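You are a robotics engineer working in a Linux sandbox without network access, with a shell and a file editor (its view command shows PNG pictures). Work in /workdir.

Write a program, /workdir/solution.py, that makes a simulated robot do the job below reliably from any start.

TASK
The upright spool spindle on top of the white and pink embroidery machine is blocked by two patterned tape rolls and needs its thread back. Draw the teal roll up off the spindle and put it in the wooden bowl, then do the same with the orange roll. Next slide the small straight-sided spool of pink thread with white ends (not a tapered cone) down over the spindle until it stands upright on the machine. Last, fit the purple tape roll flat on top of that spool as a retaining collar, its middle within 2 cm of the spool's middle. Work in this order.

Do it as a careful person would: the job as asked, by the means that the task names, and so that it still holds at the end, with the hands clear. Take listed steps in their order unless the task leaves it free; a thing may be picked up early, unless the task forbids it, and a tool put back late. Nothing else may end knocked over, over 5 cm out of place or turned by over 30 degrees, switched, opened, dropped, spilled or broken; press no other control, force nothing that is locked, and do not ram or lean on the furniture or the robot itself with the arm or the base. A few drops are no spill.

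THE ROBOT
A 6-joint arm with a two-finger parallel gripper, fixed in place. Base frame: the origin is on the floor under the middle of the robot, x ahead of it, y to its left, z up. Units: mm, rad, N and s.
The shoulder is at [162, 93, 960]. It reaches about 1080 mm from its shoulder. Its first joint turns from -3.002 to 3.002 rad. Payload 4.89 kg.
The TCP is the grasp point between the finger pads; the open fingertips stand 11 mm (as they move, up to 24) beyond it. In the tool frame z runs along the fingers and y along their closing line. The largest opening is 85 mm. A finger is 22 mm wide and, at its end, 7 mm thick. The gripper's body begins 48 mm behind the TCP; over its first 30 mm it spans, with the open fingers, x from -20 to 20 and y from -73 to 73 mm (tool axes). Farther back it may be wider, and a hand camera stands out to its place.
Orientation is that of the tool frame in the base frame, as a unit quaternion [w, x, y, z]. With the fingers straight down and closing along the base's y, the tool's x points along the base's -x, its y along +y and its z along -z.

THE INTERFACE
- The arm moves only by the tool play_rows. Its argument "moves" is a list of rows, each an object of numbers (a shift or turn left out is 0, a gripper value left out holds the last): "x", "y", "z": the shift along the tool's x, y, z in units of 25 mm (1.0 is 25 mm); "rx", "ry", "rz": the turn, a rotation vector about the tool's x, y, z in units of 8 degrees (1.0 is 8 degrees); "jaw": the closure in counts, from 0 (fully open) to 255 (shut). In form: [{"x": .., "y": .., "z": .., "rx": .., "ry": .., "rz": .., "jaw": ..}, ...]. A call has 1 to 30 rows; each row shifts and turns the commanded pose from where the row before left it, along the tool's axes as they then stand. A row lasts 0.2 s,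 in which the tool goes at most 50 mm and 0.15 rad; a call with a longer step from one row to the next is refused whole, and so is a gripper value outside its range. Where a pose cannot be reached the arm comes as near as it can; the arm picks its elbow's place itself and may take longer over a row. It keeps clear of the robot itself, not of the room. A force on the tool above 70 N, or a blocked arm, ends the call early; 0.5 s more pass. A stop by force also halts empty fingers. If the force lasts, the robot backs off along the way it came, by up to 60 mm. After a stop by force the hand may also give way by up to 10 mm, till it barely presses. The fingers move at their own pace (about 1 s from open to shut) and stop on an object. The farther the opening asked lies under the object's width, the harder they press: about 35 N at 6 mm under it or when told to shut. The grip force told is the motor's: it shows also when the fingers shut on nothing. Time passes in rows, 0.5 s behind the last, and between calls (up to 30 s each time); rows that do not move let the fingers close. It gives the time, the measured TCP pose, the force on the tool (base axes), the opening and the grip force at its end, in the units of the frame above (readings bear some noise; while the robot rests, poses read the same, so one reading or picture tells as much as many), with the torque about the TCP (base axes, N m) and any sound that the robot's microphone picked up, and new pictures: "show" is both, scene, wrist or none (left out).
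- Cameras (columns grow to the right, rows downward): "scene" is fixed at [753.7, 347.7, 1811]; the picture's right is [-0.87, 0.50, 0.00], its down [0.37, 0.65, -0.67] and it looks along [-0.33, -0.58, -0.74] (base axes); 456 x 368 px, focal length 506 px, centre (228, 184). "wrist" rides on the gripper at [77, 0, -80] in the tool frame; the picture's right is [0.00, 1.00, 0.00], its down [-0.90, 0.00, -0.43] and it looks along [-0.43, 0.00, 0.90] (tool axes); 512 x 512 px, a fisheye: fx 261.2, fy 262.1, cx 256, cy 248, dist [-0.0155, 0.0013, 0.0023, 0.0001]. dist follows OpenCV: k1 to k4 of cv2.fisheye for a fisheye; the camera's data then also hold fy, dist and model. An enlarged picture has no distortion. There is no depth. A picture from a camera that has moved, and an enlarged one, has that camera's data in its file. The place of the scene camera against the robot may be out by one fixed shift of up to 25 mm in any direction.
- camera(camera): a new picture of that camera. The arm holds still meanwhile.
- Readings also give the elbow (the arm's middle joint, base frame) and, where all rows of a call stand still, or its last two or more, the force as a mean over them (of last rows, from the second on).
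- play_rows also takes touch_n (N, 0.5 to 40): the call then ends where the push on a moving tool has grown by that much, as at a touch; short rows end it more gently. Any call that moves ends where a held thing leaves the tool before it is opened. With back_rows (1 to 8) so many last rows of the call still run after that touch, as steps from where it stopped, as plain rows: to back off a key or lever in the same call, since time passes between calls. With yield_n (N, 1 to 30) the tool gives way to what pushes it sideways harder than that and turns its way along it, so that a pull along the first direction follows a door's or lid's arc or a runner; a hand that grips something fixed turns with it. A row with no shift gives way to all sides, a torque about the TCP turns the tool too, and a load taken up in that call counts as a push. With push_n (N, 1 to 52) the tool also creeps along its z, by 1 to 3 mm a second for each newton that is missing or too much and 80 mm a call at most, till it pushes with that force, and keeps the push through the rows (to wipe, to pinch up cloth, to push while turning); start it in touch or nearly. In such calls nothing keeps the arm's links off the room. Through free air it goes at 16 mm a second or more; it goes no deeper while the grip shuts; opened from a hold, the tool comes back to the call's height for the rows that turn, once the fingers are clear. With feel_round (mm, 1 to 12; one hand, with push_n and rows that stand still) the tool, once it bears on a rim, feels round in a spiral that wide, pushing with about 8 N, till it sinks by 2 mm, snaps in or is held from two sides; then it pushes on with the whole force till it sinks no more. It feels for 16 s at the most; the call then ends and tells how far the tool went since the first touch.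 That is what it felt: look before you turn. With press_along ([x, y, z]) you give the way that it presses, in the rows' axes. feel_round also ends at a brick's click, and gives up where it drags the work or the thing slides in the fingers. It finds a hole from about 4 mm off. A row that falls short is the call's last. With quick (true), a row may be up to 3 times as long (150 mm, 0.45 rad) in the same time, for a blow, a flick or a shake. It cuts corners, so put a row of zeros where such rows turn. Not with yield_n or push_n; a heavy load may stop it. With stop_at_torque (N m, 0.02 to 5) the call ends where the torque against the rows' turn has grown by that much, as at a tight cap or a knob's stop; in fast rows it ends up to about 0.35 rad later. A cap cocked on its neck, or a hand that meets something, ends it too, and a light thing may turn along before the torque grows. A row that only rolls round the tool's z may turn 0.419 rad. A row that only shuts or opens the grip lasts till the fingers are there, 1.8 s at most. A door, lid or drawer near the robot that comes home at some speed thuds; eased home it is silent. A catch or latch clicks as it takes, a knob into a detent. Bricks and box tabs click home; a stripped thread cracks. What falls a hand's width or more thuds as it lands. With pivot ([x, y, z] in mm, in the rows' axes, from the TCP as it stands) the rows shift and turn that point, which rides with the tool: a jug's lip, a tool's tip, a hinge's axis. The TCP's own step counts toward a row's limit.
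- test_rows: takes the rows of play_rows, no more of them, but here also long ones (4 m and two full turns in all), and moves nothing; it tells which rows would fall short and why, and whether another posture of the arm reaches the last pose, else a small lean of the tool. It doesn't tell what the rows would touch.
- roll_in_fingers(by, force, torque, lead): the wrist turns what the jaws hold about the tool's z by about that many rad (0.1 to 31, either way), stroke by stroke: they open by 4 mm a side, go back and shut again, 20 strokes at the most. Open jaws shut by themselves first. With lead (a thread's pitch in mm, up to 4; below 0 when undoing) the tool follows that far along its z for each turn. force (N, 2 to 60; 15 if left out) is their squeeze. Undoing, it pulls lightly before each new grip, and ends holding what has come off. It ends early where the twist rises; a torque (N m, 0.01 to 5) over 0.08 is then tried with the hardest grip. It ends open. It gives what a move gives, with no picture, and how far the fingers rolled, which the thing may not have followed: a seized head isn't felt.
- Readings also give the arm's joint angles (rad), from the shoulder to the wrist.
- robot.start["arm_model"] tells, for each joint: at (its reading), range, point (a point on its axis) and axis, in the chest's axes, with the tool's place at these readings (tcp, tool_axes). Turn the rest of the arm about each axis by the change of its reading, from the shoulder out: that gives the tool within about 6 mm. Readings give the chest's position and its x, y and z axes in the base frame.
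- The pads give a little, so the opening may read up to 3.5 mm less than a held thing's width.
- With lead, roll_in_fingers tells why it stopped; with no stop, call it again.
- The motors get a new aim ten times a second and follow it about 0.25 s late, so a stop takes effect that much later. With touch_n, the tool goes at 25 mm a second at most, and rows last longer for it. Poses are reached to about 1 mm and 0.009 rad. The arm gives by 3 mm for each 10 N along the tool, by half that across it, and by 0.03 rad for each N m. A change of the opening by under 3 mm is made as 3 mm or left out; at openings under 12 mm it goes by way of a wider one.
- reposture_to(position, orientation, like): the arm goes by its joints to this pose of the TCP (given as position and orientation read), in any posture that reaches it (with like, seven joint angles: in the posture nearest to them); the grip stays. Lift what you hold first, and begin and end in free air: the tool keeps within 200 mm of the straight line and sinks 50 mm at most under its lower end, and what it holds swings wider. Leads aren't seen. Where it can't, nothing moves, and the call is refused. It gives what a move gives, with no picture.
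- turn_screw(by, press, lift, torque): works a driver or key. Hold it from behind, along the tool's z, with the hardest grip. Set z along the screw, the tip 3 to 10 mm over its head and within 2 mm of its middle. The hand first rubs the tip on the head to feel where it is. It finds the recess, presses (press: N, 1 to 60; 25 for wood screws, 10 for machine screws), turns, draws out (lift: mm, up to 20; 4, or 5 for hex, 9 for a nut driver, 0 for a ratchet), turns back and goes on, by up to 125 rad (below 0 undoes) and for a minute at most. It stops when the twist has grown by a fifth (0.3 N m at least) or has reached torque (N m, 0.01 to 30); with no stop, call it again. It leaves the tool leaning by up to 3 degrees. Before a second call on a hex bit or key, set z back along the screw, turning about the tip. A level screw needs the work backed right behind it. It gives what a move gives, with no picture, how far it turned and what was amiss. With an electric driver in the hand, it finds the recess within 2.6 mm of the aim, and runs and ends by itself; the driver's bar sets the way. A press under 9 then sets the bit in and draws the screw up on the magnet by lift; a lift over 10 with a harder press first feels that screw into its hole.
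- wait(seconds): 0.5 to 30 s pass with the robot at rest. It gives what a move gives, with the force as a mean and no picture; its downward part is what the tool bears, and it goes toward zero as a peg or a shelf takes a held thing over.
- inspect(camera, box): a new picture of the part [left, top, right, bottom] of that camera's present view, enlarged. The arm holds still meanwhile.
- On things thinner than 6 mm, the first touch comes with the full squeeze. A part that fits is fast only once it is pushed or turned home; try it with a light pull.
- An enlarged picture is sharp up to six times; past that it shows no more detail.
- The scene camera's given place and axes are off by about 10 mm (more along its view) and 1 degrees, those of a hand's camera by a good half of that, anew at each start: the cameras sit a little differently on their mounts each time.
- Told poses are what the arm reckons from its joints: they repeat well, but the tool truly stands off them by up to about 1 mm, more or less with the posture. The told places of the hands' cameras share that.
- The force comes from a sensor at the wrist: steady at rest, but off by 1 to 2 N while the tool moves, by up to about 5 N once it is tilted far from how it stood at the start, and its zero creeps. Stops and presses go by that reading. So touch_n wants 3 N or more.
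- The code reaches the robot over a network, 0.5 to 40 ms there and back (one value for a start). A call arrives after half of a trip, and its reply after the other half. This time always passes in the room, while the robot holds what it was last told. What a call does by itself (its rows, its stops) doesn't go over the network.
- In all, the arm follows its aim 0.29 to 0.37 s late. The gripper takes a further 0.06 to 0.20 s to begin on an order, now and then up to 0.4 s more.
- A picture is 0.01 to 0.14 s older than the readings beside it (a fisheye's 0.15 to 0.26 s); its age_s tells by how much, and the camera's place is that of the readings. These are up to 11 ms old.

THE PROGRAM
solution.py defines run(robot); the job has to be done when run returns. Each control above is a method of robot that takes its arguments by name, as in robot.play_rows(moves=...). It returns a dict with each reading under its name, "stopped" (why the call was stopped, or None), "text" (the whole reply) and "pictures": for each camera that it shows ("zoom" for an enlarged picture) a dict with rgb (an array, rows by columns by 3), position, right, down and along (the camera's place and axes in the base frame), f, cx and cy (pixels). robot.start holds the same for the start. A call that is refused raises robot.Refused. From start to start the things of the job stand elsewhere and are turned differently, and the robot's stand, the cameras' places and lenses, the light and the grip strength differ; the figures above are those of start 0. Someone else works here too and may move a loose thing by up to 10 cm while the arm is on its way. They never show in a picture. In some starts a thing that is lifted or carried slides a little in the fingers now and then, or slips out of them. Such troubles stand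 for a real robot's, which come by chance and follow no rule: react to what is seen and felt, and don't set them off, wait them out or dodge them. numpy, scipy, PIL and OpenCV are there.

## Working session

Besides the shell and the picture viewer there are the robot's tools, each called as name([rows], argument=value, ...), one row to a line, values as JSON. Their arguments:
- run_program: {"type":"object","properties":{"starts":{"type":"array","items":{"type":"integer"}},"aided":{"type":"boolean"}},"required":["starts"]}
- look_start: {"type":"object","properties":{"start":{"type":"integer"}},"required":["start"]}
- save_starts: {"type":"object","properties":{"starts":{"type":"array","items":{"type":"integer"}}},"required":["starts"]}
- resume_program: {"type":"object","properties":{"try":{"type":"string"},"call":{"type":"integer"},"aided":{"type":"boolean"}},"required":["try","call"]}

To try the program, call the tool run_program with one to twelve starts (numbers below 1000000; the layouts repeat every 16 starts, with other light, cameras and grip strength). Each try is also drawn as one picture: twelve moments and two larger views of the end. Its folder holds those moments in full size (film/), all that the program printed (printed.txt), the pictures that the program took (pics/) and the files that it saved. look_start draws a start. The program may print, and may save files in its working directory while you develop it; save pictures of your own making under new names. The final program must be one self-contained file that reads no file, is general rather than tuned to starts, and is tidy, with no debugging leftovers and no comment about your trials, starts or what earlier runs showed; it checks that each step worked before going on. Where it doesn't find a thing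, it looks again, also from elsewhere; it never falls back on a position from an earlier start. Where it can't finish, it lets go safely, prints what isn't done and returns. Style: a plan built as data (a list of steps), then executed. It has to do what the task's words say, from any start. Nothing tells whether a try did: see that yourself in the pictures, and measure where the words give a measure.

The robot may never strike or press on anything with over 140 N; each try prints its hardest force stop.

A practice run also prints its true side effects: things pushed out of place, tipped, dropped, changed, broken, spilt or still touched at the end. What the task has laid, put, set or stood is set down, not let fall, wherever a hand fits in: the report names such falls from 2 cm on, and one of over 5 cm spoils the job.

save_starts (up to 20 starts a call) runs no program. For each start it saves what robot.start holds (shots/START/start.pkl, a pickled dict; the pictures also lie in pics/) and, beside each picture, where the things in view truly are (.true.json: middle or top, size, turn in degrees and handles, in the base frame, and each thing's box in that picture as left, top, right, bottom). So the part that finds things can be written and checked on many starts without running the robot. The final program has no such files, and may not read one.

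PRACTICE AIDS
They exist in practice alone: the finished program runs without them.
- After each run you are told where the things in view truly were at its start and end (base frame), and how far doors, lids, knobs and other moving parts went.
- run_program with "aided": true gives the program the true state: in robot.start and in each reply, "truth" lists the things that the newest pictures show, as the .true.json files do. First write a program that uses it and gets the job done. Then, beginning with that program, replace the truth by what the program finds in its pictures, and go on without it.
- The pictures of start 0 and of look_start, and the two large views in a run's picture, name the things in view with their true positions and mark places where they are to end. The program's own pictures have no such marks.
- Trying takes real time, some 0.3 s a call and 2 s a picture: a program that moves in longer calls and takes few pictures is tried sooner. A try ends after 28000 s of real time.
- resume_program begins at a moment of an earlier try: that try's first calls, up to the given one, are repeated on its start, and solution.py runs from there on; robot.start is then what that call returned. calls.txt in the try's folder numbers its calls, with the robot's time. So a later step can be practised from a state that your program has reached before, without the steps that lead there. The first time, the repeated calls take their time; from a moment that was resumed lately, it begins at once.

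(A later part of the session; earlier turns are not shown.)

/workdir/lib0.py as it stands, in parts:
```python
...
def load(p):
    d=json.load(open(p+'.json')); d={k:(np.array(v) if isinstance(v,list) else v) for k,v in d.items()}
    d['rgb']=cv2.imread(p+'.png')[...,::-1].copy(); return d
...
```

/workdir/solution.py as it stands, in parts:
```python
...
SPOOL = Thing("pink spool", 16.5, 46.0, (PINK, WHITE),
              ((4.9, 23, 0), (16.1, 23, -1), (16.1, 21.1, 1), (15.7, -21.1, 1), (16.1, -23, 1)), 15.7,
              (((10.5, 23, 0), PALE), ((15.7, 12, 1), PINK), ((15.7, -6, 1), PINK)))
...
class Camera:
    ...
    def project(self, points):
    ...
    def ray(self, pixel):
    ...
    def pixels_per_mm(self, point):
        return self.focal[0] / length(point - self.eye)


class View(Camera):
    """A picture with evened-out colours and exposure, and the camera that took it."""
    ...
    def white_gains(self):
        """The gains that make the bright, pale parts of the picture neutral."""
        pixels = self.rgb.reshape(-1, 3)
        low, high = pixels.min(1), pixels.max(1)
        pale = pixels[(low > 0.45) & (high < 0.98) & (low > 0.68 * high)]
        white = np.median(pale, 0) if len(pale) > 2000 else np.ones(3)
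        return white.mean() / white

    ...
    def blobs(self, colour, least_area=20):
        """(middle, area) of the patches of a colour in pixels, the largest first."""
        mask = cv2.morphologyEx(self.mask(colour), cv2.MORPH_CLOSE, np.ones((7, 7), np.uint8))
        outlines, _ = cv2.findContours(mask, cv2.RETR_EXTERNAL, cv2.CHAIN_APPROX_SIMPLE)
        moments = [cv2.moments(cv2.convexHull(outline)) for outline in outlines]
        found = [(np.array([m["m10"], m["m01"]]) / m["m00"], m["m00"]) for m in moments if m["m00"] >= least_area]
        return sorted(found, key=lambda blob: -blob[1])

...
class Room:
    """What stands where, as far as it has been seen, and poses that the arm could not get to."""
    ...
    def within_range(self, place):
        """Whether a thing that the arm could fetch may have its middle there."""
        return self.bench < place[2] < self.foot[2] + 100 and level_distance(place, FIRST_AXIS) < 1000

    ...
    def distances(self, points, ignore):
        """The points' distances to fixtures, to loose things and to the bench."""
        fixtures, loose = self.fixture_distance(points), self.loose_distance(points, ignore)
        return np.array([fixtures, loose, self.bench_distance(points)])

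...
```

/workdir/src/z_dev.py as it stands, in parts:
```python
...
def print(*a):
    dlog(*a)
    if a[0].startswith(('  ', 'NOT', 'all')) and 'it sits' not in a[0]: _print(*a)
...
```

View /workdir/runs/017_start516/film.png

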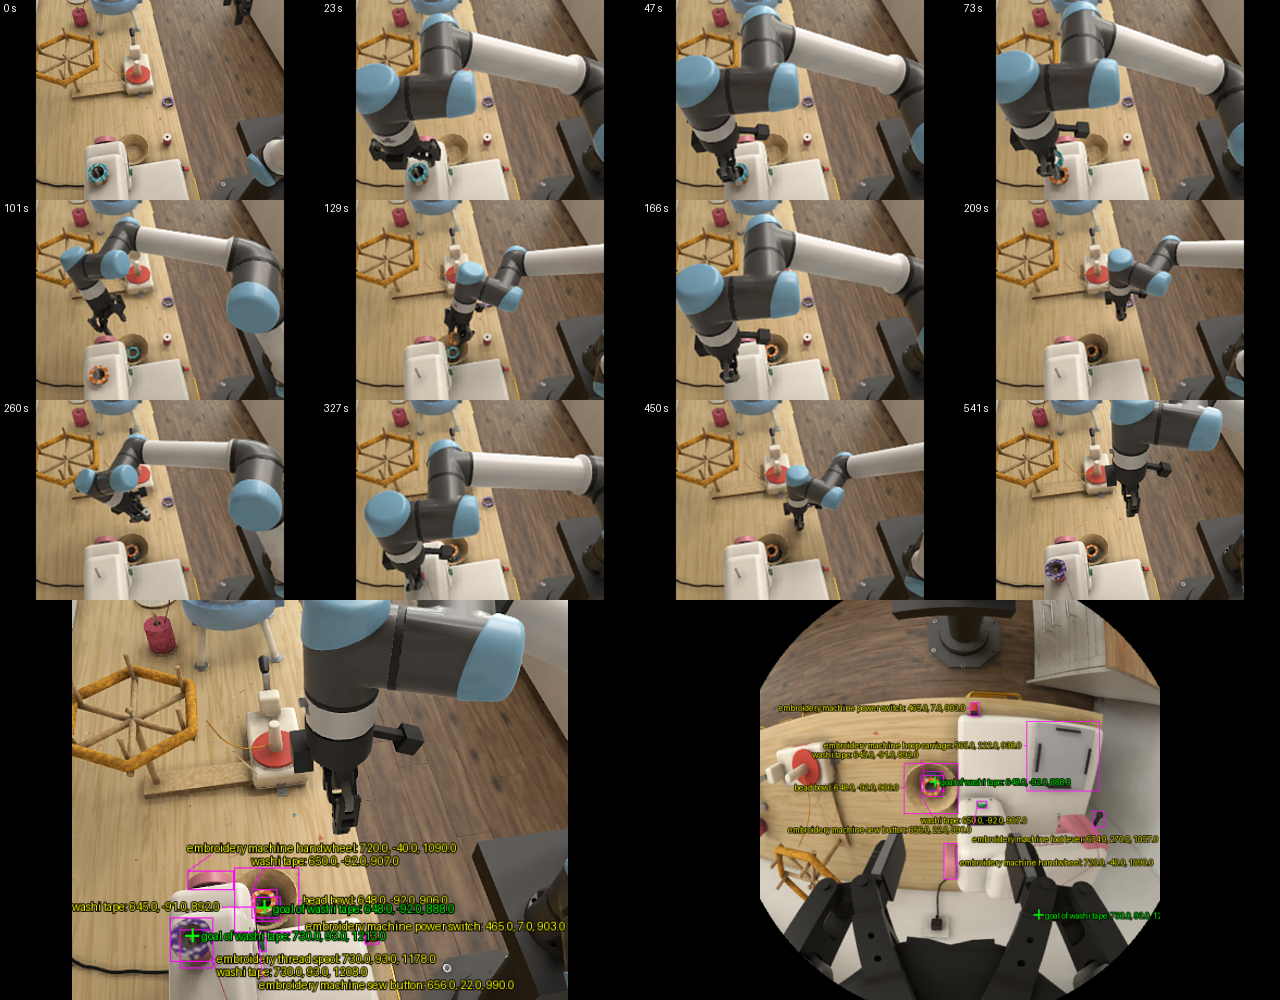

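View /workdir/runs/017_start2918/film.png

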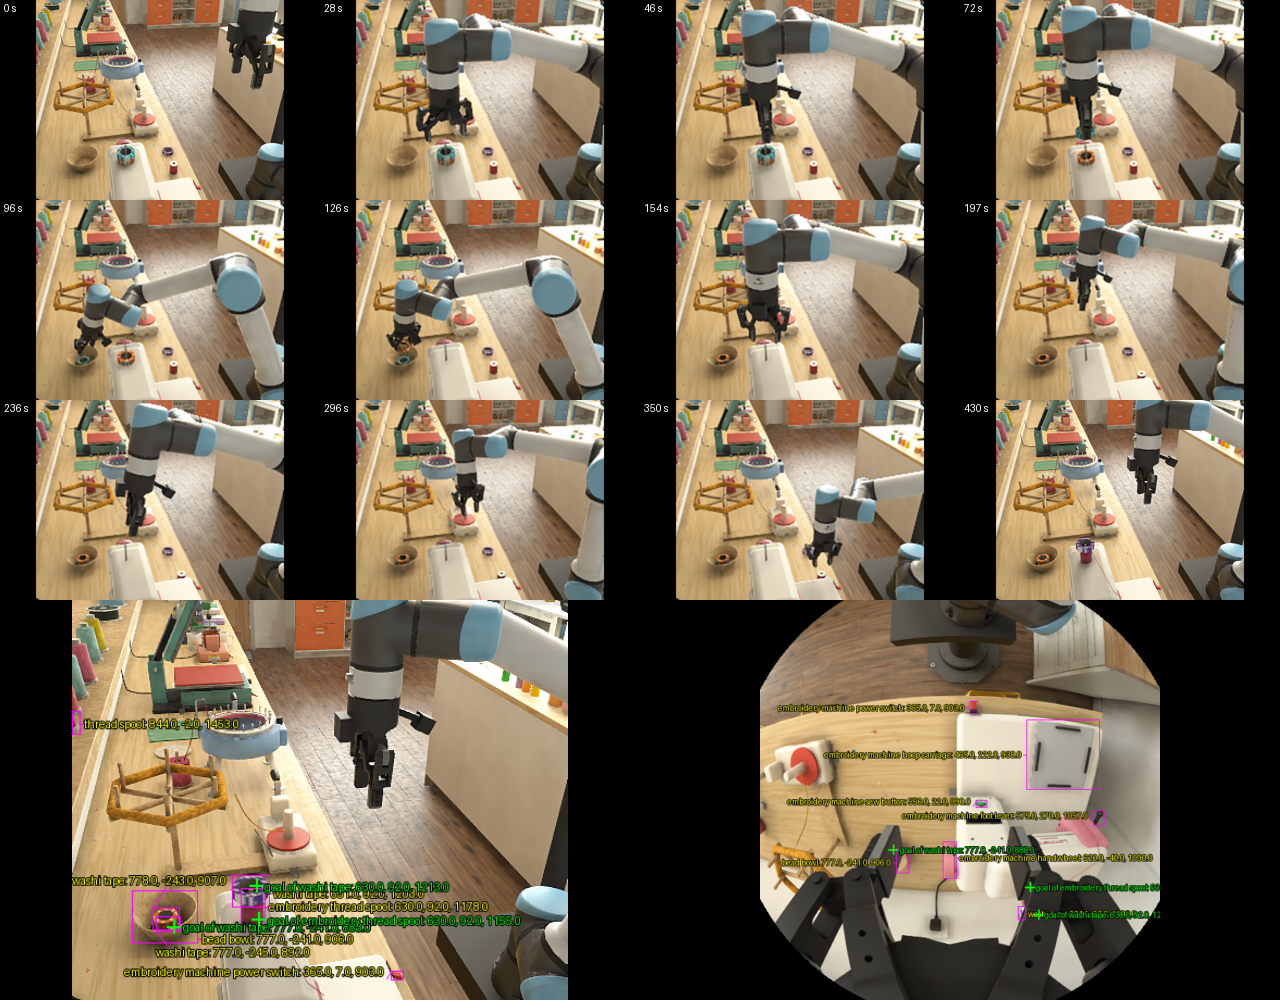

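```bash
cd /workdir && cat mont.py; cat src/z_dev.py; ls runs/017_start516/pics/*.png | xargs -n1 basename | tr '\n' ' '; echo; ls runs/017_start2918/pics/*.png | xargs -n1 basename | tr '\n' ' '; echo; sed -n '112,330p' runs/017_start516/calls.txt | tr '\n' ';'
```

```text
import sys, cv2, numpy as np
def mont(files,out,cols=3,size=512):
    ims=[]
    for f in files:
        im=cv2.imread(f) if isinstance(f,str) else f
        s=size/max(im.shape[:2]); im=cv2.resize(im,None,fx=s,fy=s,interpolation=cv2.INTER_AREA if s<1 else cv2.INTER_CUBIC)
        c=np.zeros((size,size,3),np.uint8); c[:im.shape[0],:im.shape[1]]=im[:size,:size]
        if isinstance(f,str): cv2.putText(c,'/'.join(f.split('/')[-3::2]),(3,14),0,0.45,(0,255,0),1)
        ims.append(c)
    while len(ims)%cols: ims.append(np.zeros_like(ims[0]))
    cv2.imwrite(out,np.vstack([np.hstack(ims[i:i+cols]) for i in range(0,len(ims),cols)]))
if __name__=='__main__':
    mont(sys.argv[4:],sys.argv[1],int(sys.argv[2]),int(sys.argv[3]))


# ---- DEV ONLY
import time as _t
np.set_printoptions(precision=1, suppress=True, linewidth=200)
exec("""DEVOPT""")
_log = open("dev.txt", "w")
_print = print
def dlog(*a):
    _print(*a, file=_log, flush=True)
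def print(*a):
    dlog(*a)
    if a[0].startswith(('  ', 'NOT', 'all')) and 'it sits' not in a[0]: _print(*a)
class _Spy:
    def __init__(s, r): s.r = r; s.start = r.start; s.Refused = r.Refused; s.n = 0; s.old = {}
    def __getattr__(s, name):
        def call(**kw):
            o = getattr(s.r, name)(**kw); s.n += 1
            known = 'time position orientation wrist_force wrist_torque opening grasp_force joint elbow joints chest mean'.split()
            extra = [l[:170] for l in o['text'].split('\n') if l.strip() and l.replace(':', ' ').split()[0] not in known and 'times;' not in l]
            if name == 'play_rows' or (extra and name != 'camera'): dlog('      #%d' % s.n, name, len(kw.get('moves', [])), o.get('position'), o.get('opening'), o.get('wrist_force'), *extra)
            if o.get('truth') and o.get('pictures'):
                T = [(t['name'][-5:], t['centre'], t.get('tilt')) for t in o['truth'] if t['name'] in ('washi tape', 'embroidery thread spool', 'bead bowl')]
                new = [t for t in T if str(t) not in s.old]
                s.old.update({str(t): 1 for t in T})
                if new: dlog('      truth', *new)
            return o
        return call
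_S = {}
def _wrap(cls, name, fmt):
    f = getattr(cls, name)
    def g(s, *a, **k):
        t = _t.process_time(); r = f(s, *a, **k); dlog('    ', name, '#%d' % _S['spy'].n, *fmt(s, a, r), '(%.1fs)' % (_t.process_time() - t)); return r
    setattr(cls, name, g)
def _f(r): return None if r is None else (r.middle, round(float(tilt_of(r.axis)), 1), round(float(r.quality), 2))
_wrap(Eye, 'examine', lambda s, a, r: (a[0].name, a[1].middle, _f(r)))
_wrap(Eye, 'identify', lambda s, a, r: (a[0].name, a[1], _f(r)))
_wrap(Job, 'spot_bowl', lambda s, a, r: (_f(r),))
_wrap(Job, 'spot_winder', lambda s, a, r: (_f(r),))
_wrap(Job, 'look_at_held', lambda s, a, r: (s.grip.middle, round(float(slant_of(s.grip.axis)), 1), round(float(s.grip.quality), 2), s.held_fit().middle))
_wrap(Room, 'cheapest', lambda s, a, r: (r.place, Rotation.from_matrix(r.axes @ hand_axes().T).as_euler('ZYX', degrees=True), s.gaps(r, hand_spheres(max(a[2])), *a[3:])[0]))
def _log_fn(name, fmt):
    f = globals()[name]
    def g(*a):
        r = f(*a); dlog('    ', name, *fmt(a, r)); return r
    globals()[name] = g
_log_fn('area_in_bowl', lambda a, r: (a[1].name, r))
_log_fn('fit_spindle', lambda a, r: (_f(r),))
_log_fn('calibrate', lambda a, r: (r[0][:3], r[1], round(r[2], 2)))
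_cc = Job.calibrate_camera
def _cc2(s):
    _cc(s); dlog('MOUNT', *['%.5f' % v for v in list(s.eye.mounting) + list(s.eye.gains)])
PLAN[1] = Step(PLAN[1].title, _cc2)
_travel = Job.travel
def _travel2(s, goal):
    if s.held is not None and s.held.name.split()[0] in DROP and way_length(s.arm.pose, goal) > 200 and goal.place[2] - s.arm.pose.place[2] != 0 and abs(goal.place[2] - s.arm.pose.place[2]) > 100:
        DROP.remove(s.held.name.split()[0]); s.come_out()
        way = [s.arm.pose] + s.room.route(s.arm.pose, goal, s.spheres())
        left = _S['rng'].uniform(*DROP_AT) * sum(way_length(a, b) for a, b in zip(way, way[1:]))
        for a, b in zip(way, way[1:]):
            if way_length(a, b) < left: left -= way_length(a, b); s.move(b); continue
            P = between(a, b, 100); k = int(100 * left / way_length(a, b)); s.move(Pose(P.place[k], P.axes[k])); break
        dlog('DEV DROP', s.held.name, s.held_fit().middle)
        w = s.arm.opening; d = s.arm.pose.axes.T @ unit(goal.place - s.arm.pose.place) * 0.8
        row = dict(x=float(d[0]), y=float(d[1]), z=float(d[2]), ry=float(_S['rng'].uniform(-0.9, 0.9)), jaw=float(round(255 * (1 - (w + 12) / 85.3))))
        s.arm.reading = s.arm.robot.play_rows(moves=[row] * 2); s.arm.rest(); s.arm.open_to(0); s.check_hold()
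    _travel(s, goal)
Job.travel = _travel2
_lu = Job.line_up
def _lu2(s, place):
    if s.held is SPOOL and OFFSET: place = place + np.append(OFFSET.pop() * unit(_S['rng'].normal(size=2)), 0); _S['off'] = place
    if s.held.name.split()[0] in DROP2:
        DROP2.remove(s.held.name.split()[0]); _lu(s, place + np.append(_S['rng'].uniform(0, 9) * unit(_S['rng'].normal(size=2)), _S['rng'].uniform(0, 15))); _fall(s)
    _lu(s, place)
Job.line_up = _lu2
def _fall(s):
    dlog('DEV DROP2', s.held.name, s.held_fit().middle)
    s.arm.open_to(s.arm.opening + 12); s.arm.go(shifted(s.arm.pose, 45 * UP)); s.arm.open_to(0); s.check_hold()
_co = Job.come_out
def _co2(s):
    if s.held in (TEAL, ORANGE) and s.held.name.split()[0] in DROP2 and s.way_out is not None:
        DROP2.remove(s.held.name.split()[0]); s.arm.go(shifted(s.arm.pose, np.append(_S['rng'].uniform(-8, 8, 2), _S['rng'].uniform(20, 60)))); s.way_out = None; _fall(s)
    _co(s)
Job.come_out = _co2
_run = run
def run(robot):
    _S['spy'] = _Spy(robot); _S['rng'] = np.random.default_rng(int(abs(sum(robot.start['position'])) * 10) + SEED)
    _run(_S['spy'])
000_scene.png 000_wrist.png 006_wrist.png 008_zoom.png 013_zoom.png 016_zoom.png 020_zoom.png 024_zoom.png 028_zoom.png 032_zoom.png 041_zoom.png 046_wrist.png 049_zoom.png 051_zoom.png 056_wrist.png 058_zoom.png 062_zoom.png 067_zoom.png 072_zoom.png 074_wrist.png 079_wrist.png 085_wrist.png 094_wrist.png 096_zoom.png 100_zoom.png 105_zoom.png 112_zoom.png 114_wrist.png 119_wrist.png 125_wrist.png 131_zoom.png 134_zoom.png 138_zoom.png 145_wrist.png 147_zoom.png 150_wrist.png 152_zoom.png 155_zoom.png 158_wrist.png 160_zoom.png 165_zoom.png 170_zoom.png 179_wrist.png 181_zoom.png 185_wrist.png 187_zoom.png 190_zoom.png 195_zoom.png 199_zoom.png 201_wrist.png 213_wrist.png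 215_zoom.png 219_zoom.png 224_zoom.png 229_zoom.png 232_zoom.png 237_zoom.png 241_zoom.png 246_zoom.png 249_zoom.png 253_zoom.png 257_zoom.png 260_zoom.png 264_zoom.png 268_zoom.png 272_zoom.png 275_zoom.png 278_zoom.png 282_zoom.png 286_zoom.png 289_zoom.png 293_zoom.png 295_wrist.png 306_wrist.png 308_zoom.png 312_zoom.png 316_zoom.png 321_zoom.png 324_zoom.png 328_zoom.png 333_zoom.png 339_wrist.png 341_zoom.png 344_zoom.png 348_zoom.png 352_zoom.png 356_zoom.png 360_zoom.png 365_zoom.png 
000_scene.png 000_wrist.png 006_wrist.png 008_zoom.png 013_zoom.png 016_zoom.png 020_zoom.png 023_zoom.png 027_zoom.png 031_zoom.png 040_zoom.png 045_wrist.png 048_zoom.png 050_zoom.png 055_wrist.png 057_zoom.png 061_zoom.png 066_zoom.png 071_zoom.png 073_wrist.png 079_wrist.png 085_wrist.png 091_wrist.png 093_zoom.png 097_zoom.png 102_zoom.png 107_zoom.png 109_wrist.png 114_wrist.png 120_wrist.png 124_zoom.png 128_zoom.png 131_zoom.png 137_wrist.png 139_zoom.png 143_wrist.png 145_zoom.png 147_zoom.png 151_wrist.png 153_zoom.png 155_zoom.png 158_zoom.png 160_zoom.png 164_wrist.png 166_zoom.png 168_zoom.png 172_wrist.png 174_zoom.png 176_zoom.png 180_wrist.png 182_zoom.png 184_zoom.png 187_zoom.png 191_wrist.png 193_zoom.png 196_zoom.png 198_zoom.png 201_wrist.png 204_zoom.png 206_zoom.png 208_zoom.png 211_zoom.png 214_wrist.png 216_zoom.png 219_zoom.png 221_zoom.png 223_zoom.png 227_wrist.png 229_zoom.png 232_wrist.png 234_zoom.png 240_zoom.png 244_zoom.png 249_zoom.png 252_zoom.png 256_zoom.png 261_zoom.png 267_wrist.png 269_zoom.png 273_zoom.png 277_zoom.png 282_zoom.png 285_zoom.png 289_zoom.png 294_zoom.png 
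112 165.7 s play_rows;113 166.7 s wait;114 166.7 s inspect;115 167.9 s play_rows;116 169.2 s play_rows;117 171.9 s play_rows;118 173.5 s play_rows;119 174.5 s wait;120 174.5 s camera;121 176.0 s wait;122 176.1 s inspect;123 179.2 s play_rows;124 180.2 s wait;125 180.2 s camera;126 181.3 s wait;127 181.3 s inspect;128 186.8 s wait;129 186.8 s inspect;130 193.3 s play_rows;131 194.3 s wait;132 194.3 s camera;133 195.9 s wait;134 195.9 s inspect;135 197.8 s play_rows;136 203.5 s play_rows;137 204.5 s wait;138 204.5 s inspect;139 206.8 s play_rows;140 208.8 s play_rows;141 209.8 s wait;142 209.8 s inspect;143 214.1 s play_rows;144 215.8 s play_rows;145 216.8 s wait;146 219.3 s wait;147 220.9 s play_rows;148 223.8 s play_rows;149 224.8 s wait;150 224.8 s camera;151 225.9 s wait;152 225.9 s inspect;153 234.2 s play_rows;154 235.2 s wait;155 235.2 s camera;156 236.2 s wait;157 236.2 s inspect;158 243.5 s play_rows;159 244.5 s wait;160 244.5 s inspect;161 247.0 s play_rows;162 249.1 s play_rows;163 250.1 s wait;164 250.1 s inspect;165 254.6 s play_rows;166 255.9 s play_rows;167 256.9 s wait;168 256.9 s inspect;169 258.6 s wait;170 258.6 s camera;171 260.1 s play_rows;172 265.9 s play_rows;173 266.9 s wait;174 268.2 s play_rows;175 269.2 s wait;176 271.2 s play_rows;177 272.1 s play_rows;178 274.1 s play_rows;179 275.1 s wait;180 275.1 s camera;181 276.6 s wait;182 276.6 s inspect;183 278.6 s play_rows;184 284.2 s play_rows;185 285.2 s wait;186 285.3 s inspect;187 287.7 s play_rows;188 289.7 s play_rows;189 290.7 s wait;190 290.7 s inspect;191 295.0 s play_rows;192 297.0 s play_rows;193 297.8 s play_rows;194 298.8 s wait;195 298.8 s inspect;196 300.4 s play_rows;197 301.5 s wait;198 301.5 s inspect;199 307.0 s play_rows;200 308.0 s wait;201 309.0 s wait;202 309.0 s inspect;203 326.7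 s play_rows;204 327.8 s wait;205 327.8 s inspect;206 330.0 s play_rows;207 331.0 s wait;208 331.9 s play_rows;209 332.9 s wait;210 332.9 s inspect;211 334.4 s play_rows;212 335.4 s wait;213 335.4 s inspect;214 340.9 s play_rows;215 341.9 s wait;216 342.9 s wait;217 342.9 s inspect;218 360.6 s play_rows;219 361.6 s wait;220 361.7 s inspect;221 363.8 s play_rows;222 364.8 s wait;223 364.8 s inspect;224 367.0 s play_rows;225 367.9 s play_rows;226 368.9 s wait;227 368.9 s inspect;228 374.2 s play_rows;229 375.2 s wait;230 376.2 s wait;231 376.2 s inspect;232 394.1 s play_rows;233 395.1 s wait;234 395.1 s inspect;235 397.3 s play_rows;236 398.3 s wait;237 398.3 s inspect;238 399.8 s play_rows;239 400.8 s wait;240 400.8 s inspect;241 406.3 s play_rows;242 407.3 s wait;243 408.3 s wait;244 408.3 s inspect;245 426.1 s play_rows;246 427.1 s wait;247 427.2 s inspect;248 429.3 s play_rows;249 430.3 s wait;250 430.4 s inspect;251 434.3 s play_rows;252 437.5 s play_rows;253 438.5 s wait;254 438.5 s inspect;255 440.1 s wait;256 440.1 s camera;257 441.6 s play_rows;258 447.5 s play_rows;259 448.5 s wait;260 449.8 s play_rows;261 450.8 s wait;262 452.8 s play_rows;263 453.7 s play_rows;264 454.6 s play_rows;265 455.6 s wait;266 455.6 s camera;267 457.0 s wait;268 457.0 s inspect;269 458.8 s play_rows;270 464.6 s play_rows;271 465.7 s wait;272 465.7 s inspect;273 468.4 s play_rows;274 470.4 s play_rows;275 471.4 s wait;276 471.4 s inspect;277 475.4 s play_rows;278 477.0 s play_rows;279 478.0 s wait;280 478.0 s inspect;281 479.6 s play_rows;282 480.6 s wait;283 480.7 s inspect;284 486.5 s play_rows;285 487.5 s wait;286 488.6 s wait;287 488.6 s inspect;288 490.4 s play_rows;289 491.4 s wait;290 493.5 s play_rows;291 494.5 s wait;292 494.5 s inspect;293 496.7 s play_rows;294 501.1 s play_rows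;295 502.7 s play_rows;296 503.7 s wait;297 503.7 s camera;298 505.1 s wait;299 505.1 s inspect;300 511.6 s play_rows;301 512.7 s wait;302 512.7 s inspect;303 515.5 s play_rows;304 517.5 s play_rows;305 518.5 s wait;306 518.6 s inspect;307 523.5 s play_rows;308 524.4 s play_rows;309 525.4 s wait;310 525.4 s inspect;311 526.7 s play_rows;312 527.7 s wait;313 527.7 s inspect;314 530.2 s play_rows;315 531.2 s wait;316 532.2 s wait;317 532.2 s inspect;318 533.9 s play_rows;319 534.9 s wait;320 536.9 s play_rows;321 538.0 s wait;322 538.0 s inspect;323 540.9 s play_rows;
```

```bash
cd /workdir && P=runs/017_start516/pics; python mont.py m516.png 5 380 $P/165_zoom.png $P/170_zoom.png $P/179_wrist.png $P/181_zoom.png $P/187_zoom.png $P/190_zoom.png $P/195_zoom.png $P/199_zoom.png $P/215_zoom.png $P/219_zoom.png $P/224_zoom.png $P/232_zoom.png $P/237_zoom.png $P/241_zoom.png $P/246_zoom.png $P/249_zoom.png $P/253_zoom.png $P/257_zoom.png $P/260_zoom.png $P/333_zoom.png; P=runs/017_start2918/pics; python mont.py m2918.png 4 470 $P/137_wrist.png $P/139_zoom.png $P/143_wrist.png $P/145_zoom.png $P/147_zoom.png $P/164_wrist.png $P/166_zoom.png $P/172_wrist.png $P/174_zoom.png $P/227_wrist.png $P/229_zoom.png $P/232_wrist.png
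```

```text
(no output)
```

View /workdir/m516.png

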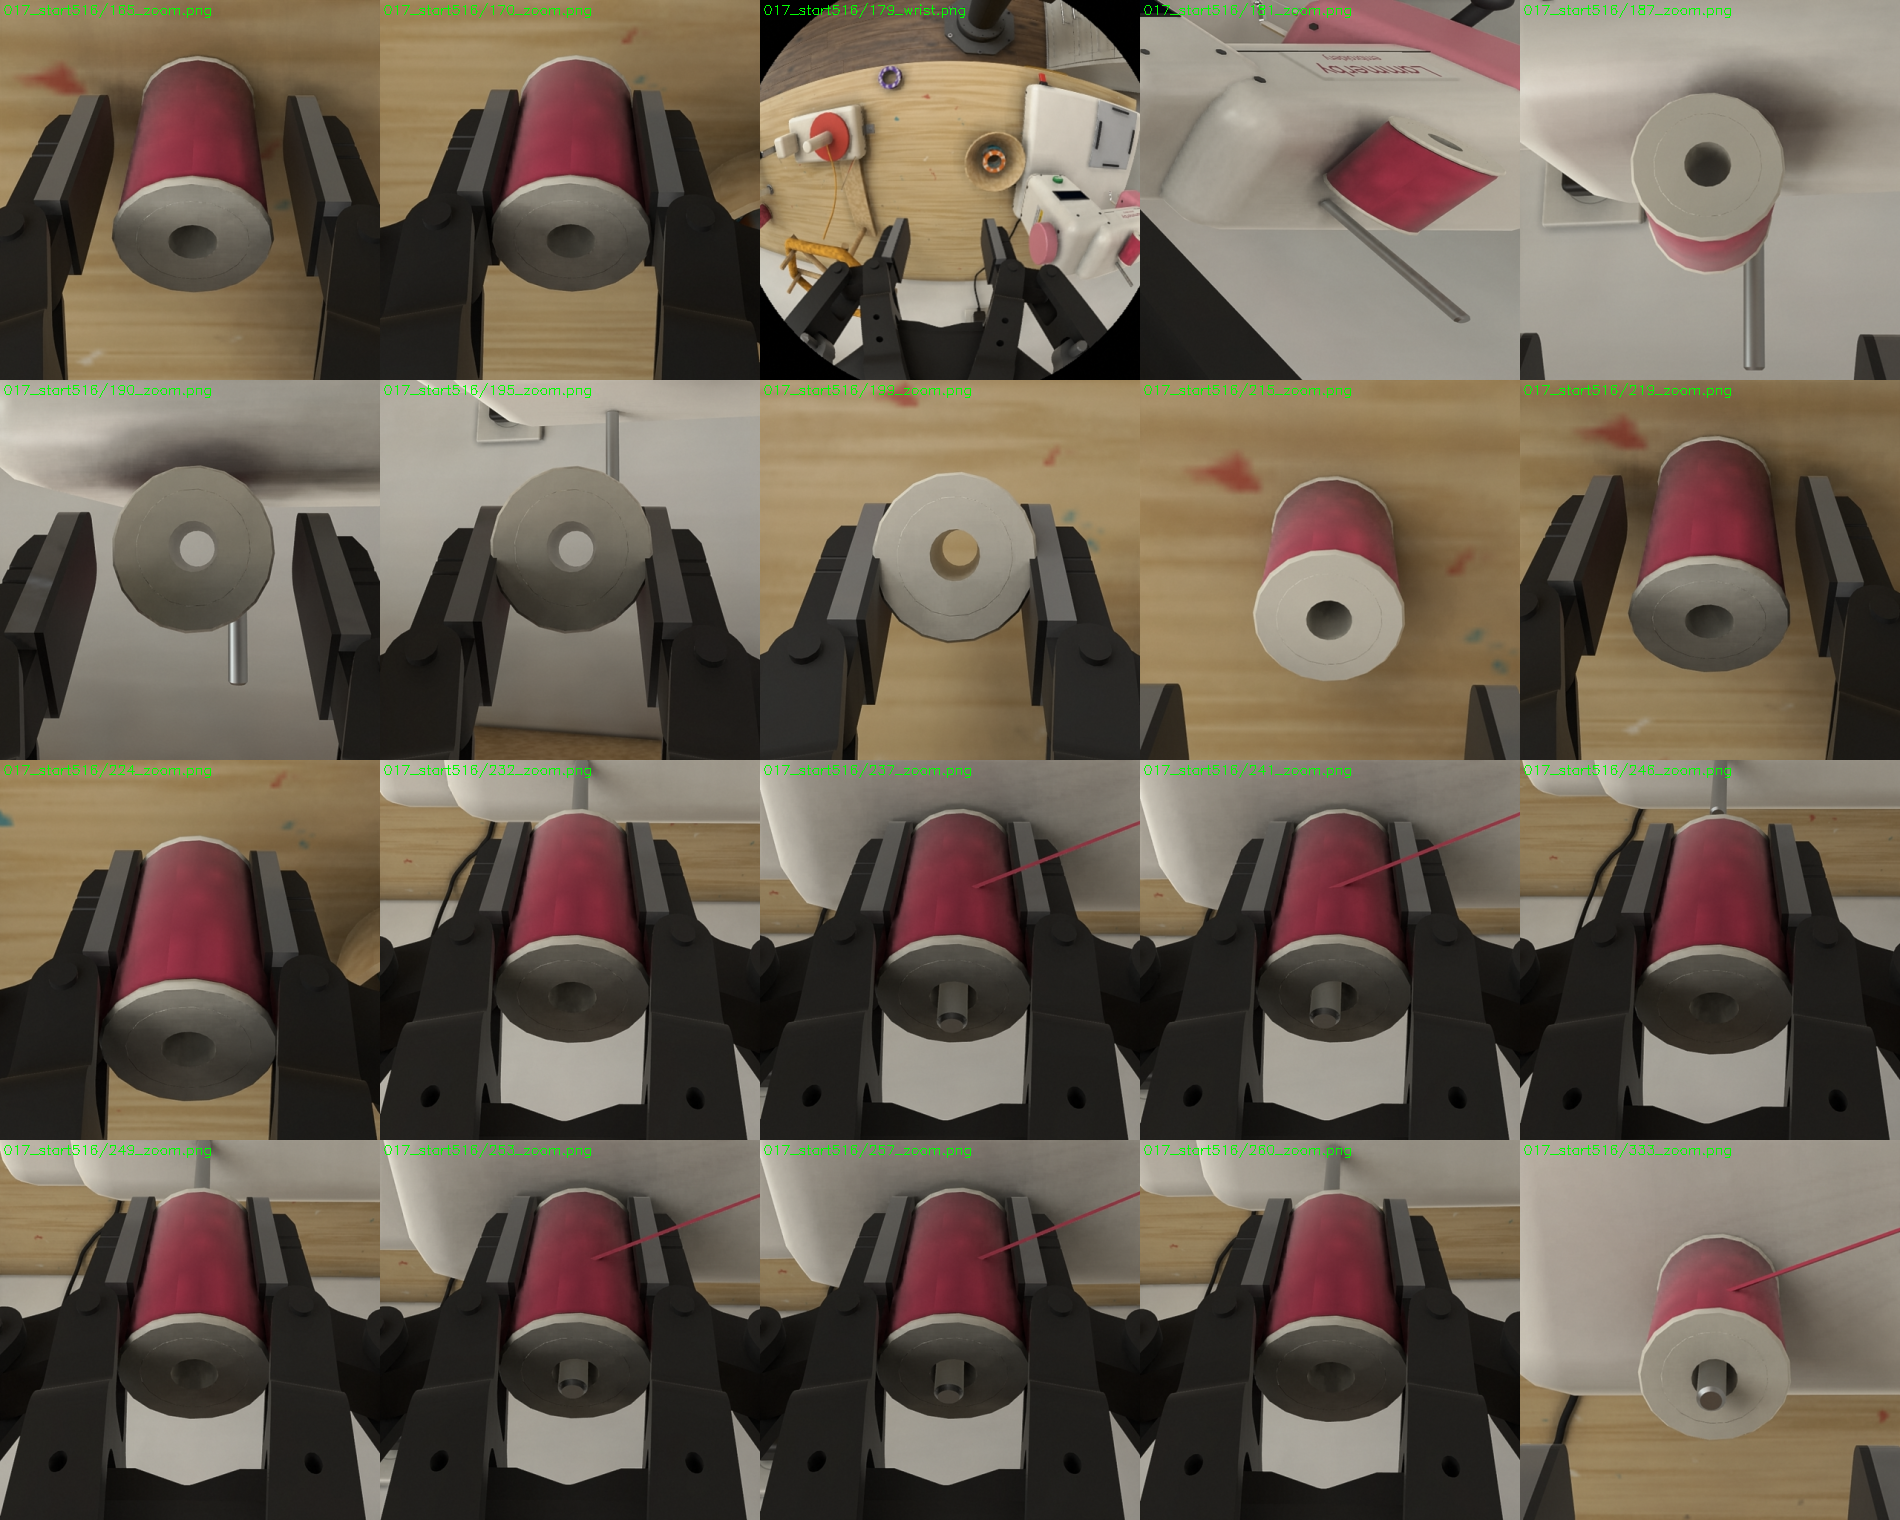

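View /workdir/m2918.png

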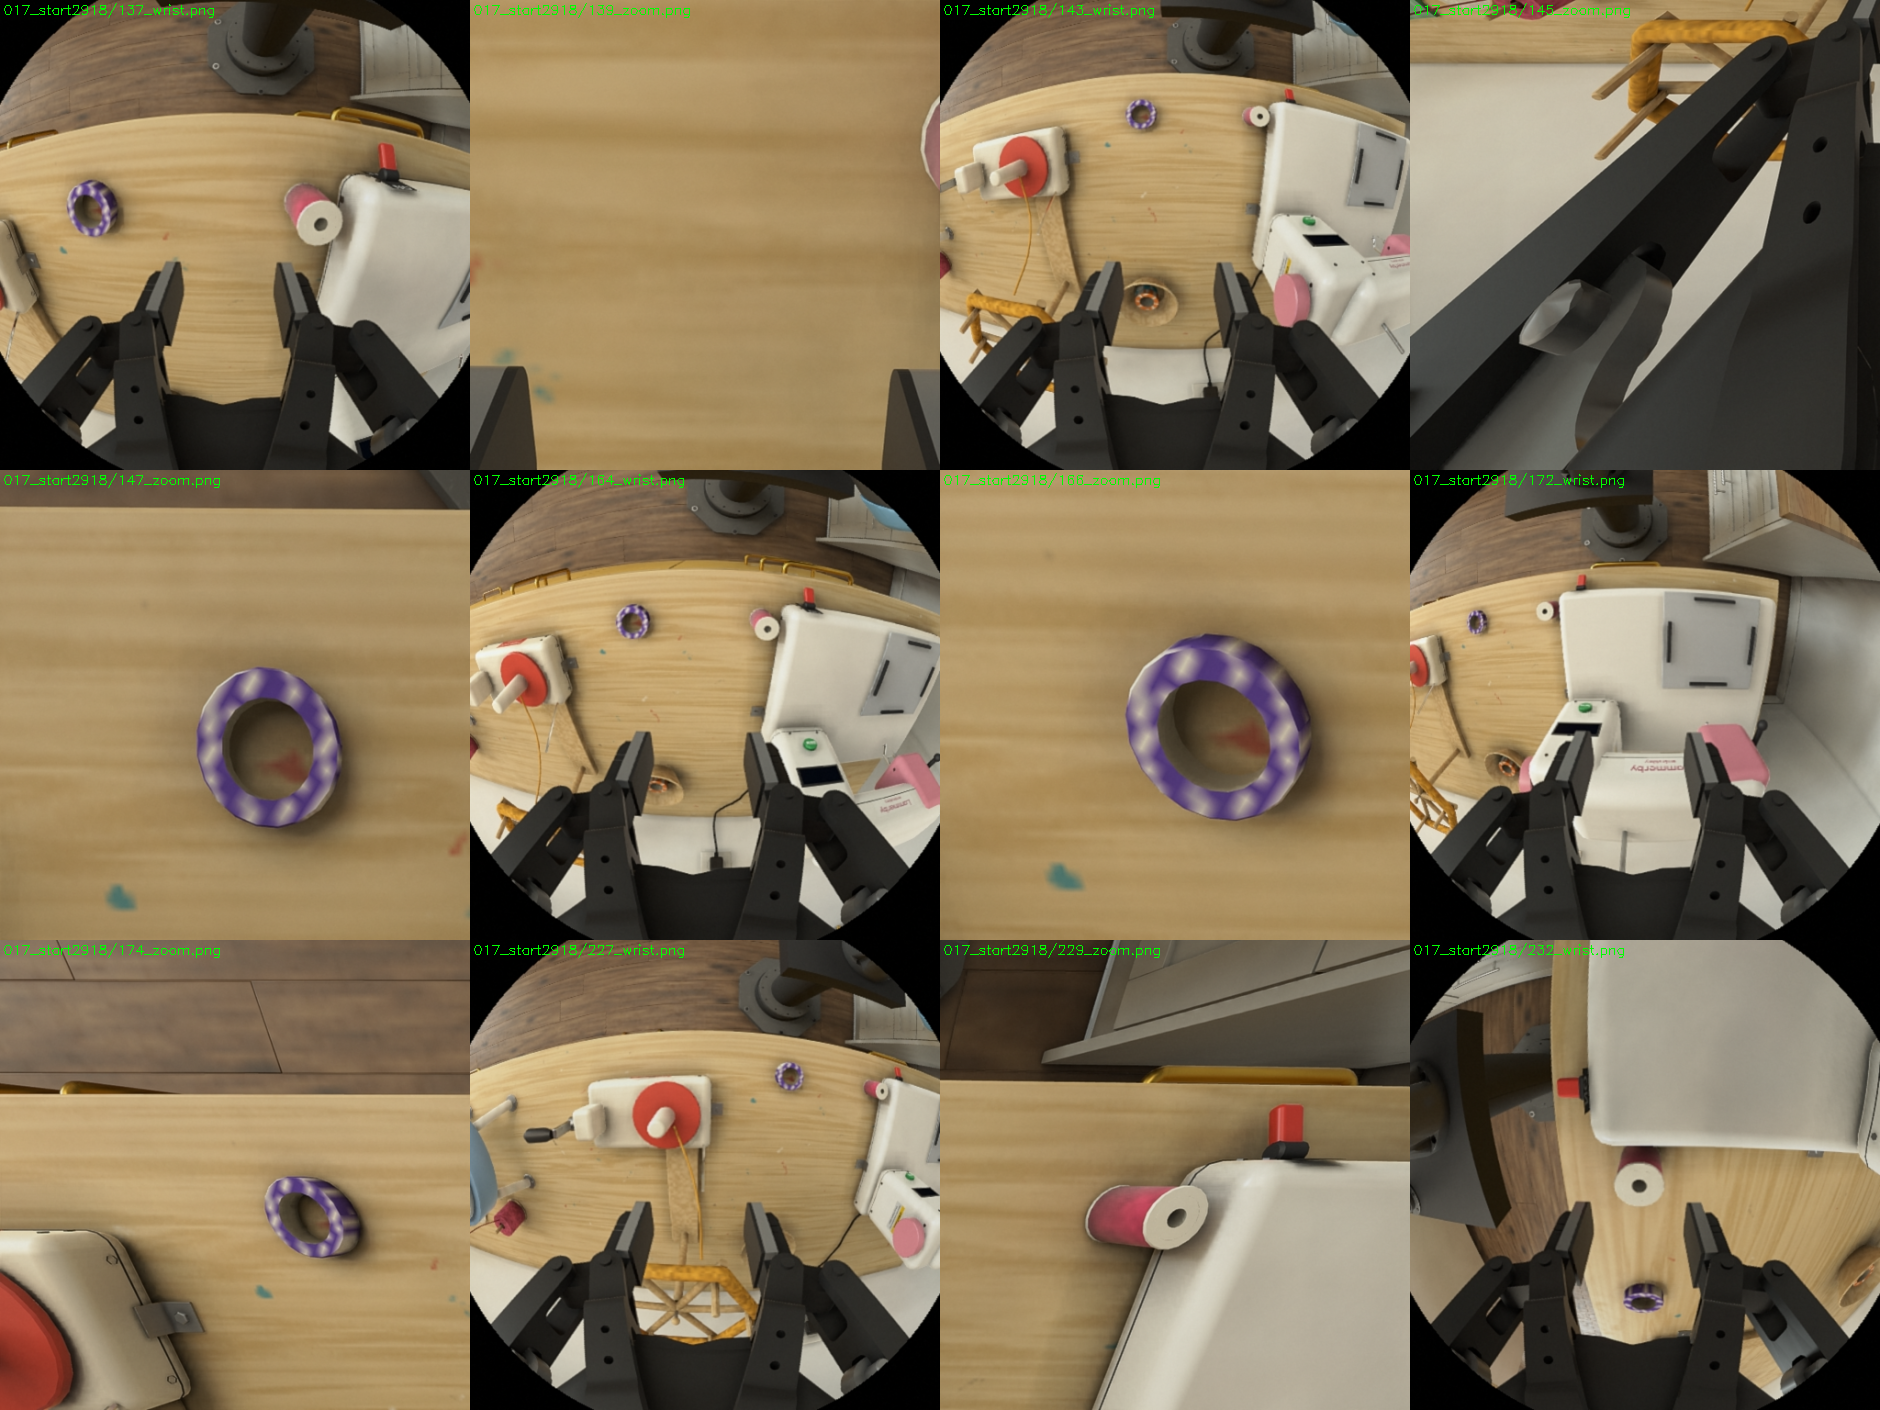

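```bash
cd /workdir && cat lib1.py | head -40; cat > dbg2918.py <<'EOF'
import json, numpy as np, importlib.util
from PIL import Image
spec=importlib.util.spec_from_file_location('s','solution.py'); S=importlib.util.module_from_spec(spec); spec.loader.exec_module(S)
np.set_printoptions(precision=1,suppress=True)
def pic(p):
    d=json.load(open(p+'.json')); d['rgb']=np.array(Image.open(p+'.png').convert('RGB')); return d
P='runs/017_start2918/pics/'
print({k:v for k,v in pic(P+'143_wrist').items() if k!='rgb'})
v=S.View(pic(P+'006_wrist'),np.zeros(6),np.ones(3)); g=v.white_gains()
v=S.View(pic(P+'013_zoom'),np.zeros(6),g); g=g*v.white_gains(); print('gains',g*100)
room=S.Room(np.array([630,92,1155.]))
for n in ('137','143','151','164','172','180','191','201','214','227','232'):
    view=S.View(pic(P+n+'_wrist'),np.zeros(6),g)
    true=view.project(np.array([402,-50,903.]))
    print(n,'spool near px',true)
    for rank,colour in enumerate(S.SPOOL.cues):
        for k,(pixel,area) in enumerate(view.blobs(colour,4)):
            if np.linalg.norm(pixel-true)<35:
                points = view.eye + np.arange(60, 800, 3.0)[:, None] * view.ray(pixel)
                landed = room.distances(points, S.SPOOL).min(0) < 5 + 46 / 3
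                place = points[landed.argmax()]
                size = area / (view.pixels_per_mm(place) * 16.5) ** 2 / np.pi
                print('    cue',rank,'blob',k,pixel,area,place,round(size,2),room.within_range(place))
EOF
python dbg2918.py
```

```text
import glob, os, re
from lib0 import load
from vis import *
np.set_printoptions(precision=2, suppress=True, linewidth=200)
class Run:
    def __init__(s, d):
        s.d = d if d.startswith('runs') else 'runs/'+d
        calls=[l.split() for l in open(s.d+'/calls.txt')]
        ns=[int(c[0]) for c in calls if c[-1] in('camera','inspect')]
        fs=sorted(f[:-4] for f in glob.glob(s.d+'/pics/*.png') if not os.path.basename(f).startswith('000_'))
        fs.sort(key=lambda f:int(os.path.basename(f).split('_')[0]))
        s.files=dict(zip(ns,fs)); s.m=np.zeros(6); s.g=np.ones(3)
        t=open(s.d+'/dev.txt').read() if os.path.exists(s.d+'/dev.txt') else ''
        m=re.findall(r'MOUNT (.*)',t)
        if m:
            v=np.array(m[-1].split(),float); s.m=v[:6]; s.g=v[6:9]
    def view(s,n,m=None): return View(load(s.files[n]), s.m if m is None else m, s.g)
def draw(view, rims, top, axis, scale=2, col=(0,255,0), im=None):
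    if im is None: im=cv2.resize((view.rgb[...,::-1]*255).astype(np.uint8),None,fx=scale,fy=scale,interpolation=cv2.INTER_CUBIC)
    p,n,sh=rim_outlines(view,rims,np.array(top,float)[None],np.array(axis,float)[None],60)
    for q in p[0][sh[0]]: cv2.circle(im,tuple(int(round(v)) for v in (q+0.5)*scale-0.5),1,col,-1)
    return im
{'position': [421.5, -188.8, 1292.7], 'right': [0.0024, 1.0, 0.0048], 'down': [0.9022, -0.0042, 0.4314], 'along': [0.4314, 0.0032, -0.9022], 'f': 261.2, 'cx': 256.0, 'cy': 248.0, 'fy': 262.1, 'dist': [-0.0155, 0.0013, 0.0023, 0.0001], 'model': 'fisheye', 'age_s': 0.228}
gains [ 93.2  98.1 109.8]
137 spool near px [348.3 223.6]
    cue 0 blob 0 [332.2 221.3] 522.0 [402.2 -60.7 898.4] 0.31 True
    cue 1 blob 9 [316.7 212.5] 223.0 [395.7 -72.7 899.3] 0.12 True
143 spool near px [347.1 123.6]
151 spool near px [355.2  17.1]
    cue 0 blob 0 [344.7  22.4] 74.0 [412.4 -63.3 899. ] 0.2 True
164 spool near px [325.1 163.7]
    cue 0 blob 1 [314.9 160. ] 34.5 [398.8 -63.1 899.8] 0.07 True
    cue 1 blob 11 [309.3 155.8] 47.5 [393.6 -70.9 899.8] 0.09 True
172 spool near px [156.2 150.1]
    cue 0 blob 0 [158.2 149.5] 22.0 [399.2 -28.4 949.7] 0.06 True
180 spool near px [166.2  27.5]
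    cue 0 blob 0 [168.5  32.6] 24.5 [423.5 -31.8 949. ] 0.07 True
191 spool near px [376.3 -64.8]
201 spool near px [227.5  84.4]
    cue 0 blob 0 [232.5  94.9] 47.0 [412.3 -60.4 898.1] 0.1 True
214 spool near px [348.6 282.1]
    cue 0 blob 0 [337.  276.4] 128.0 [415.8 -63.3 899.7] 0.3 True
    cue 1 blob 5 [356.5 315. ] 2139.5 [411.9 -24.9 949. ] 4.44 True
    cue 1 blob 21 [340.  266.3] 13.5 [407.7 -75.7 898.7] 0.03 True
227 spool near px [443.6 158.9]
    cue 0 blob 1 [437.1 161.4] 128.5 [409.4 -62.5 899.4] 0.59 True
232 spool near px [246.1 246.9]
    cue 0 blob 0 [251.  239.2] 633.0 [406.5 -23.9 950.1] 0.16 True
    cue 1 blob 4 [249.3 266.2] 2063.5 [405.3 -41.1 945.3] 0.64 True
```

```bash
cd /workdir && cat >> dbg2918.py <<'EOF'
import cv2
tiles=[]
for n,px in (('137',(336,224)),('143',(341,126)),('164',(318,163)),('172',(155,150)),('201',(232,92)),('214',(340,280))):
    view=S.View(pic(P+n+'_wrist'),np.zeros(6),g)
    x,y=px; h=28
    sub=view.hsv[y-h:y+h,x-h:x+h]
    hue=((sub[...,0]-315)%360<43)
    s=sub[...,1][hue&(sub[...,1]>0.2)]
    print(n,len(s),np.percentile(s,[10,30,50,70,90])*100)
    a=(view.rgb[y-h:y+h,x-h:x+h,::-1]*255).astype(np.uint8)
    m=np.zeros_like(a); m[hue&(sub[...,1]>0.25)]=(255,0,0); m[hue&(sub[...,1]>0.32)]=(0,255,0); m[hue&(sub[...,1]>0.4)]=(0,0,255)
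    tiles.append(cv2.resize(np.vstack([a,m]),None,fx=5,fy=5,interpolation=cv2.INTER_NEAREST))
cv2.imwrite('dbg.png',np.hstack(tiles))
EOF
python dbg2918.py | tail -6; cat sweep.py | head -60
```

```text
137 920 [26.5 32.6 38.4 44.5 50.2]
143 96 [22.5 27.2 32.1 34.9 38.8]
164 194 [22.3 28.2 33.2 37.5 42.1]
172 53 [26.4 36.8 40.9 44.  46.3]
201 139 [24.3 31.  36.2 41.7 46.1]
214 223 [25.8 36.1 42.  48.  52.3]
from vis import *
import sys
from multiprocessing import Pool
class A: pass
class J(Job):
    def __init__(s,foot):
        s.room=Room(np.array(foot,float)); s.room.seen[WINDER]=Fit(s.room.foot+[-150,-540,57-275]); s.arm=A(); s.held=None
def bowl(a):
    foot,x,y=a; j=J(foot); r=j.room; p=r.foot+[x,y,49-275]
    ring=np.vstack([np.c_[p[:2]+rad*circle(24),np.full(24,r.bench+h)] for rad,h in((40,3),(50,22),(64,49))])
    if r.fixture_distance(ring).min()<0 or r.fixture_distance((p-40*UP)[None])<0: return ' .'
    r.seen[BOWL]=Fit(p); j.held=TEAL; j.grip=Fit(np.array([0,0,17.]),np.array([0,0,-1.])); j.arm.opening=48
    try: g=j.choose_bowl_pose()
    except Trouble: return ' X'
    try: r.route(Pose(r.foot+[0,0,115],hand_axes()),backed_off(g,HOVER),j.spheres())
    except Trouble: return ' R'
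    return '%2d'%round(tilt_of(g.axes[:,2]))
def part(a):
    foot,x,y,th=a; j=J(foot); r=j.room; p=r.foot+[x,y,th.height/2-275]
    if r.fixture_distance(p[None])<th.radius: return ' .'
    r.seen[th]=Fit(p); j.arm.opening=2*th.radius+15
    try: g=j.choose_grasp(th,j.arm.opening)
    except Trouble: return ' X'
    try: r.route(Pose(r.foot+[0,0,85],hand_axes()),backed_off(g,HOVER),j.spheres())
    except Trouble: return ' R'
    return '%2d'%round(tilt_of(g.axes[:,2]))
if __name__=='__main__':
    kind=sys.argv[1]
    with Pool(2) as P:
      for foot in eval(sys.argv[2]):
        foot=(*foot,1155); print(kind,foot)
        xs=range(-220,301,30) if kind=='bowl' else range(-275,60,25); ys=range(-170,-600,-30) if kind=='bowl' else range(-140,-480,-30)
        print('     ',' '.join('%3d'%(x//10) for x in xs))
        for y in ys:
            res=P.map(bowl,[(foot,x,y) for x in xs]) if kind=='bowl' else P.map(part,[(foot,x,y,SPOOL if kind=='spool' else PURPLE) for x in xs])
            print('%5d'%y,' '.join(' '+c for c in res))
```

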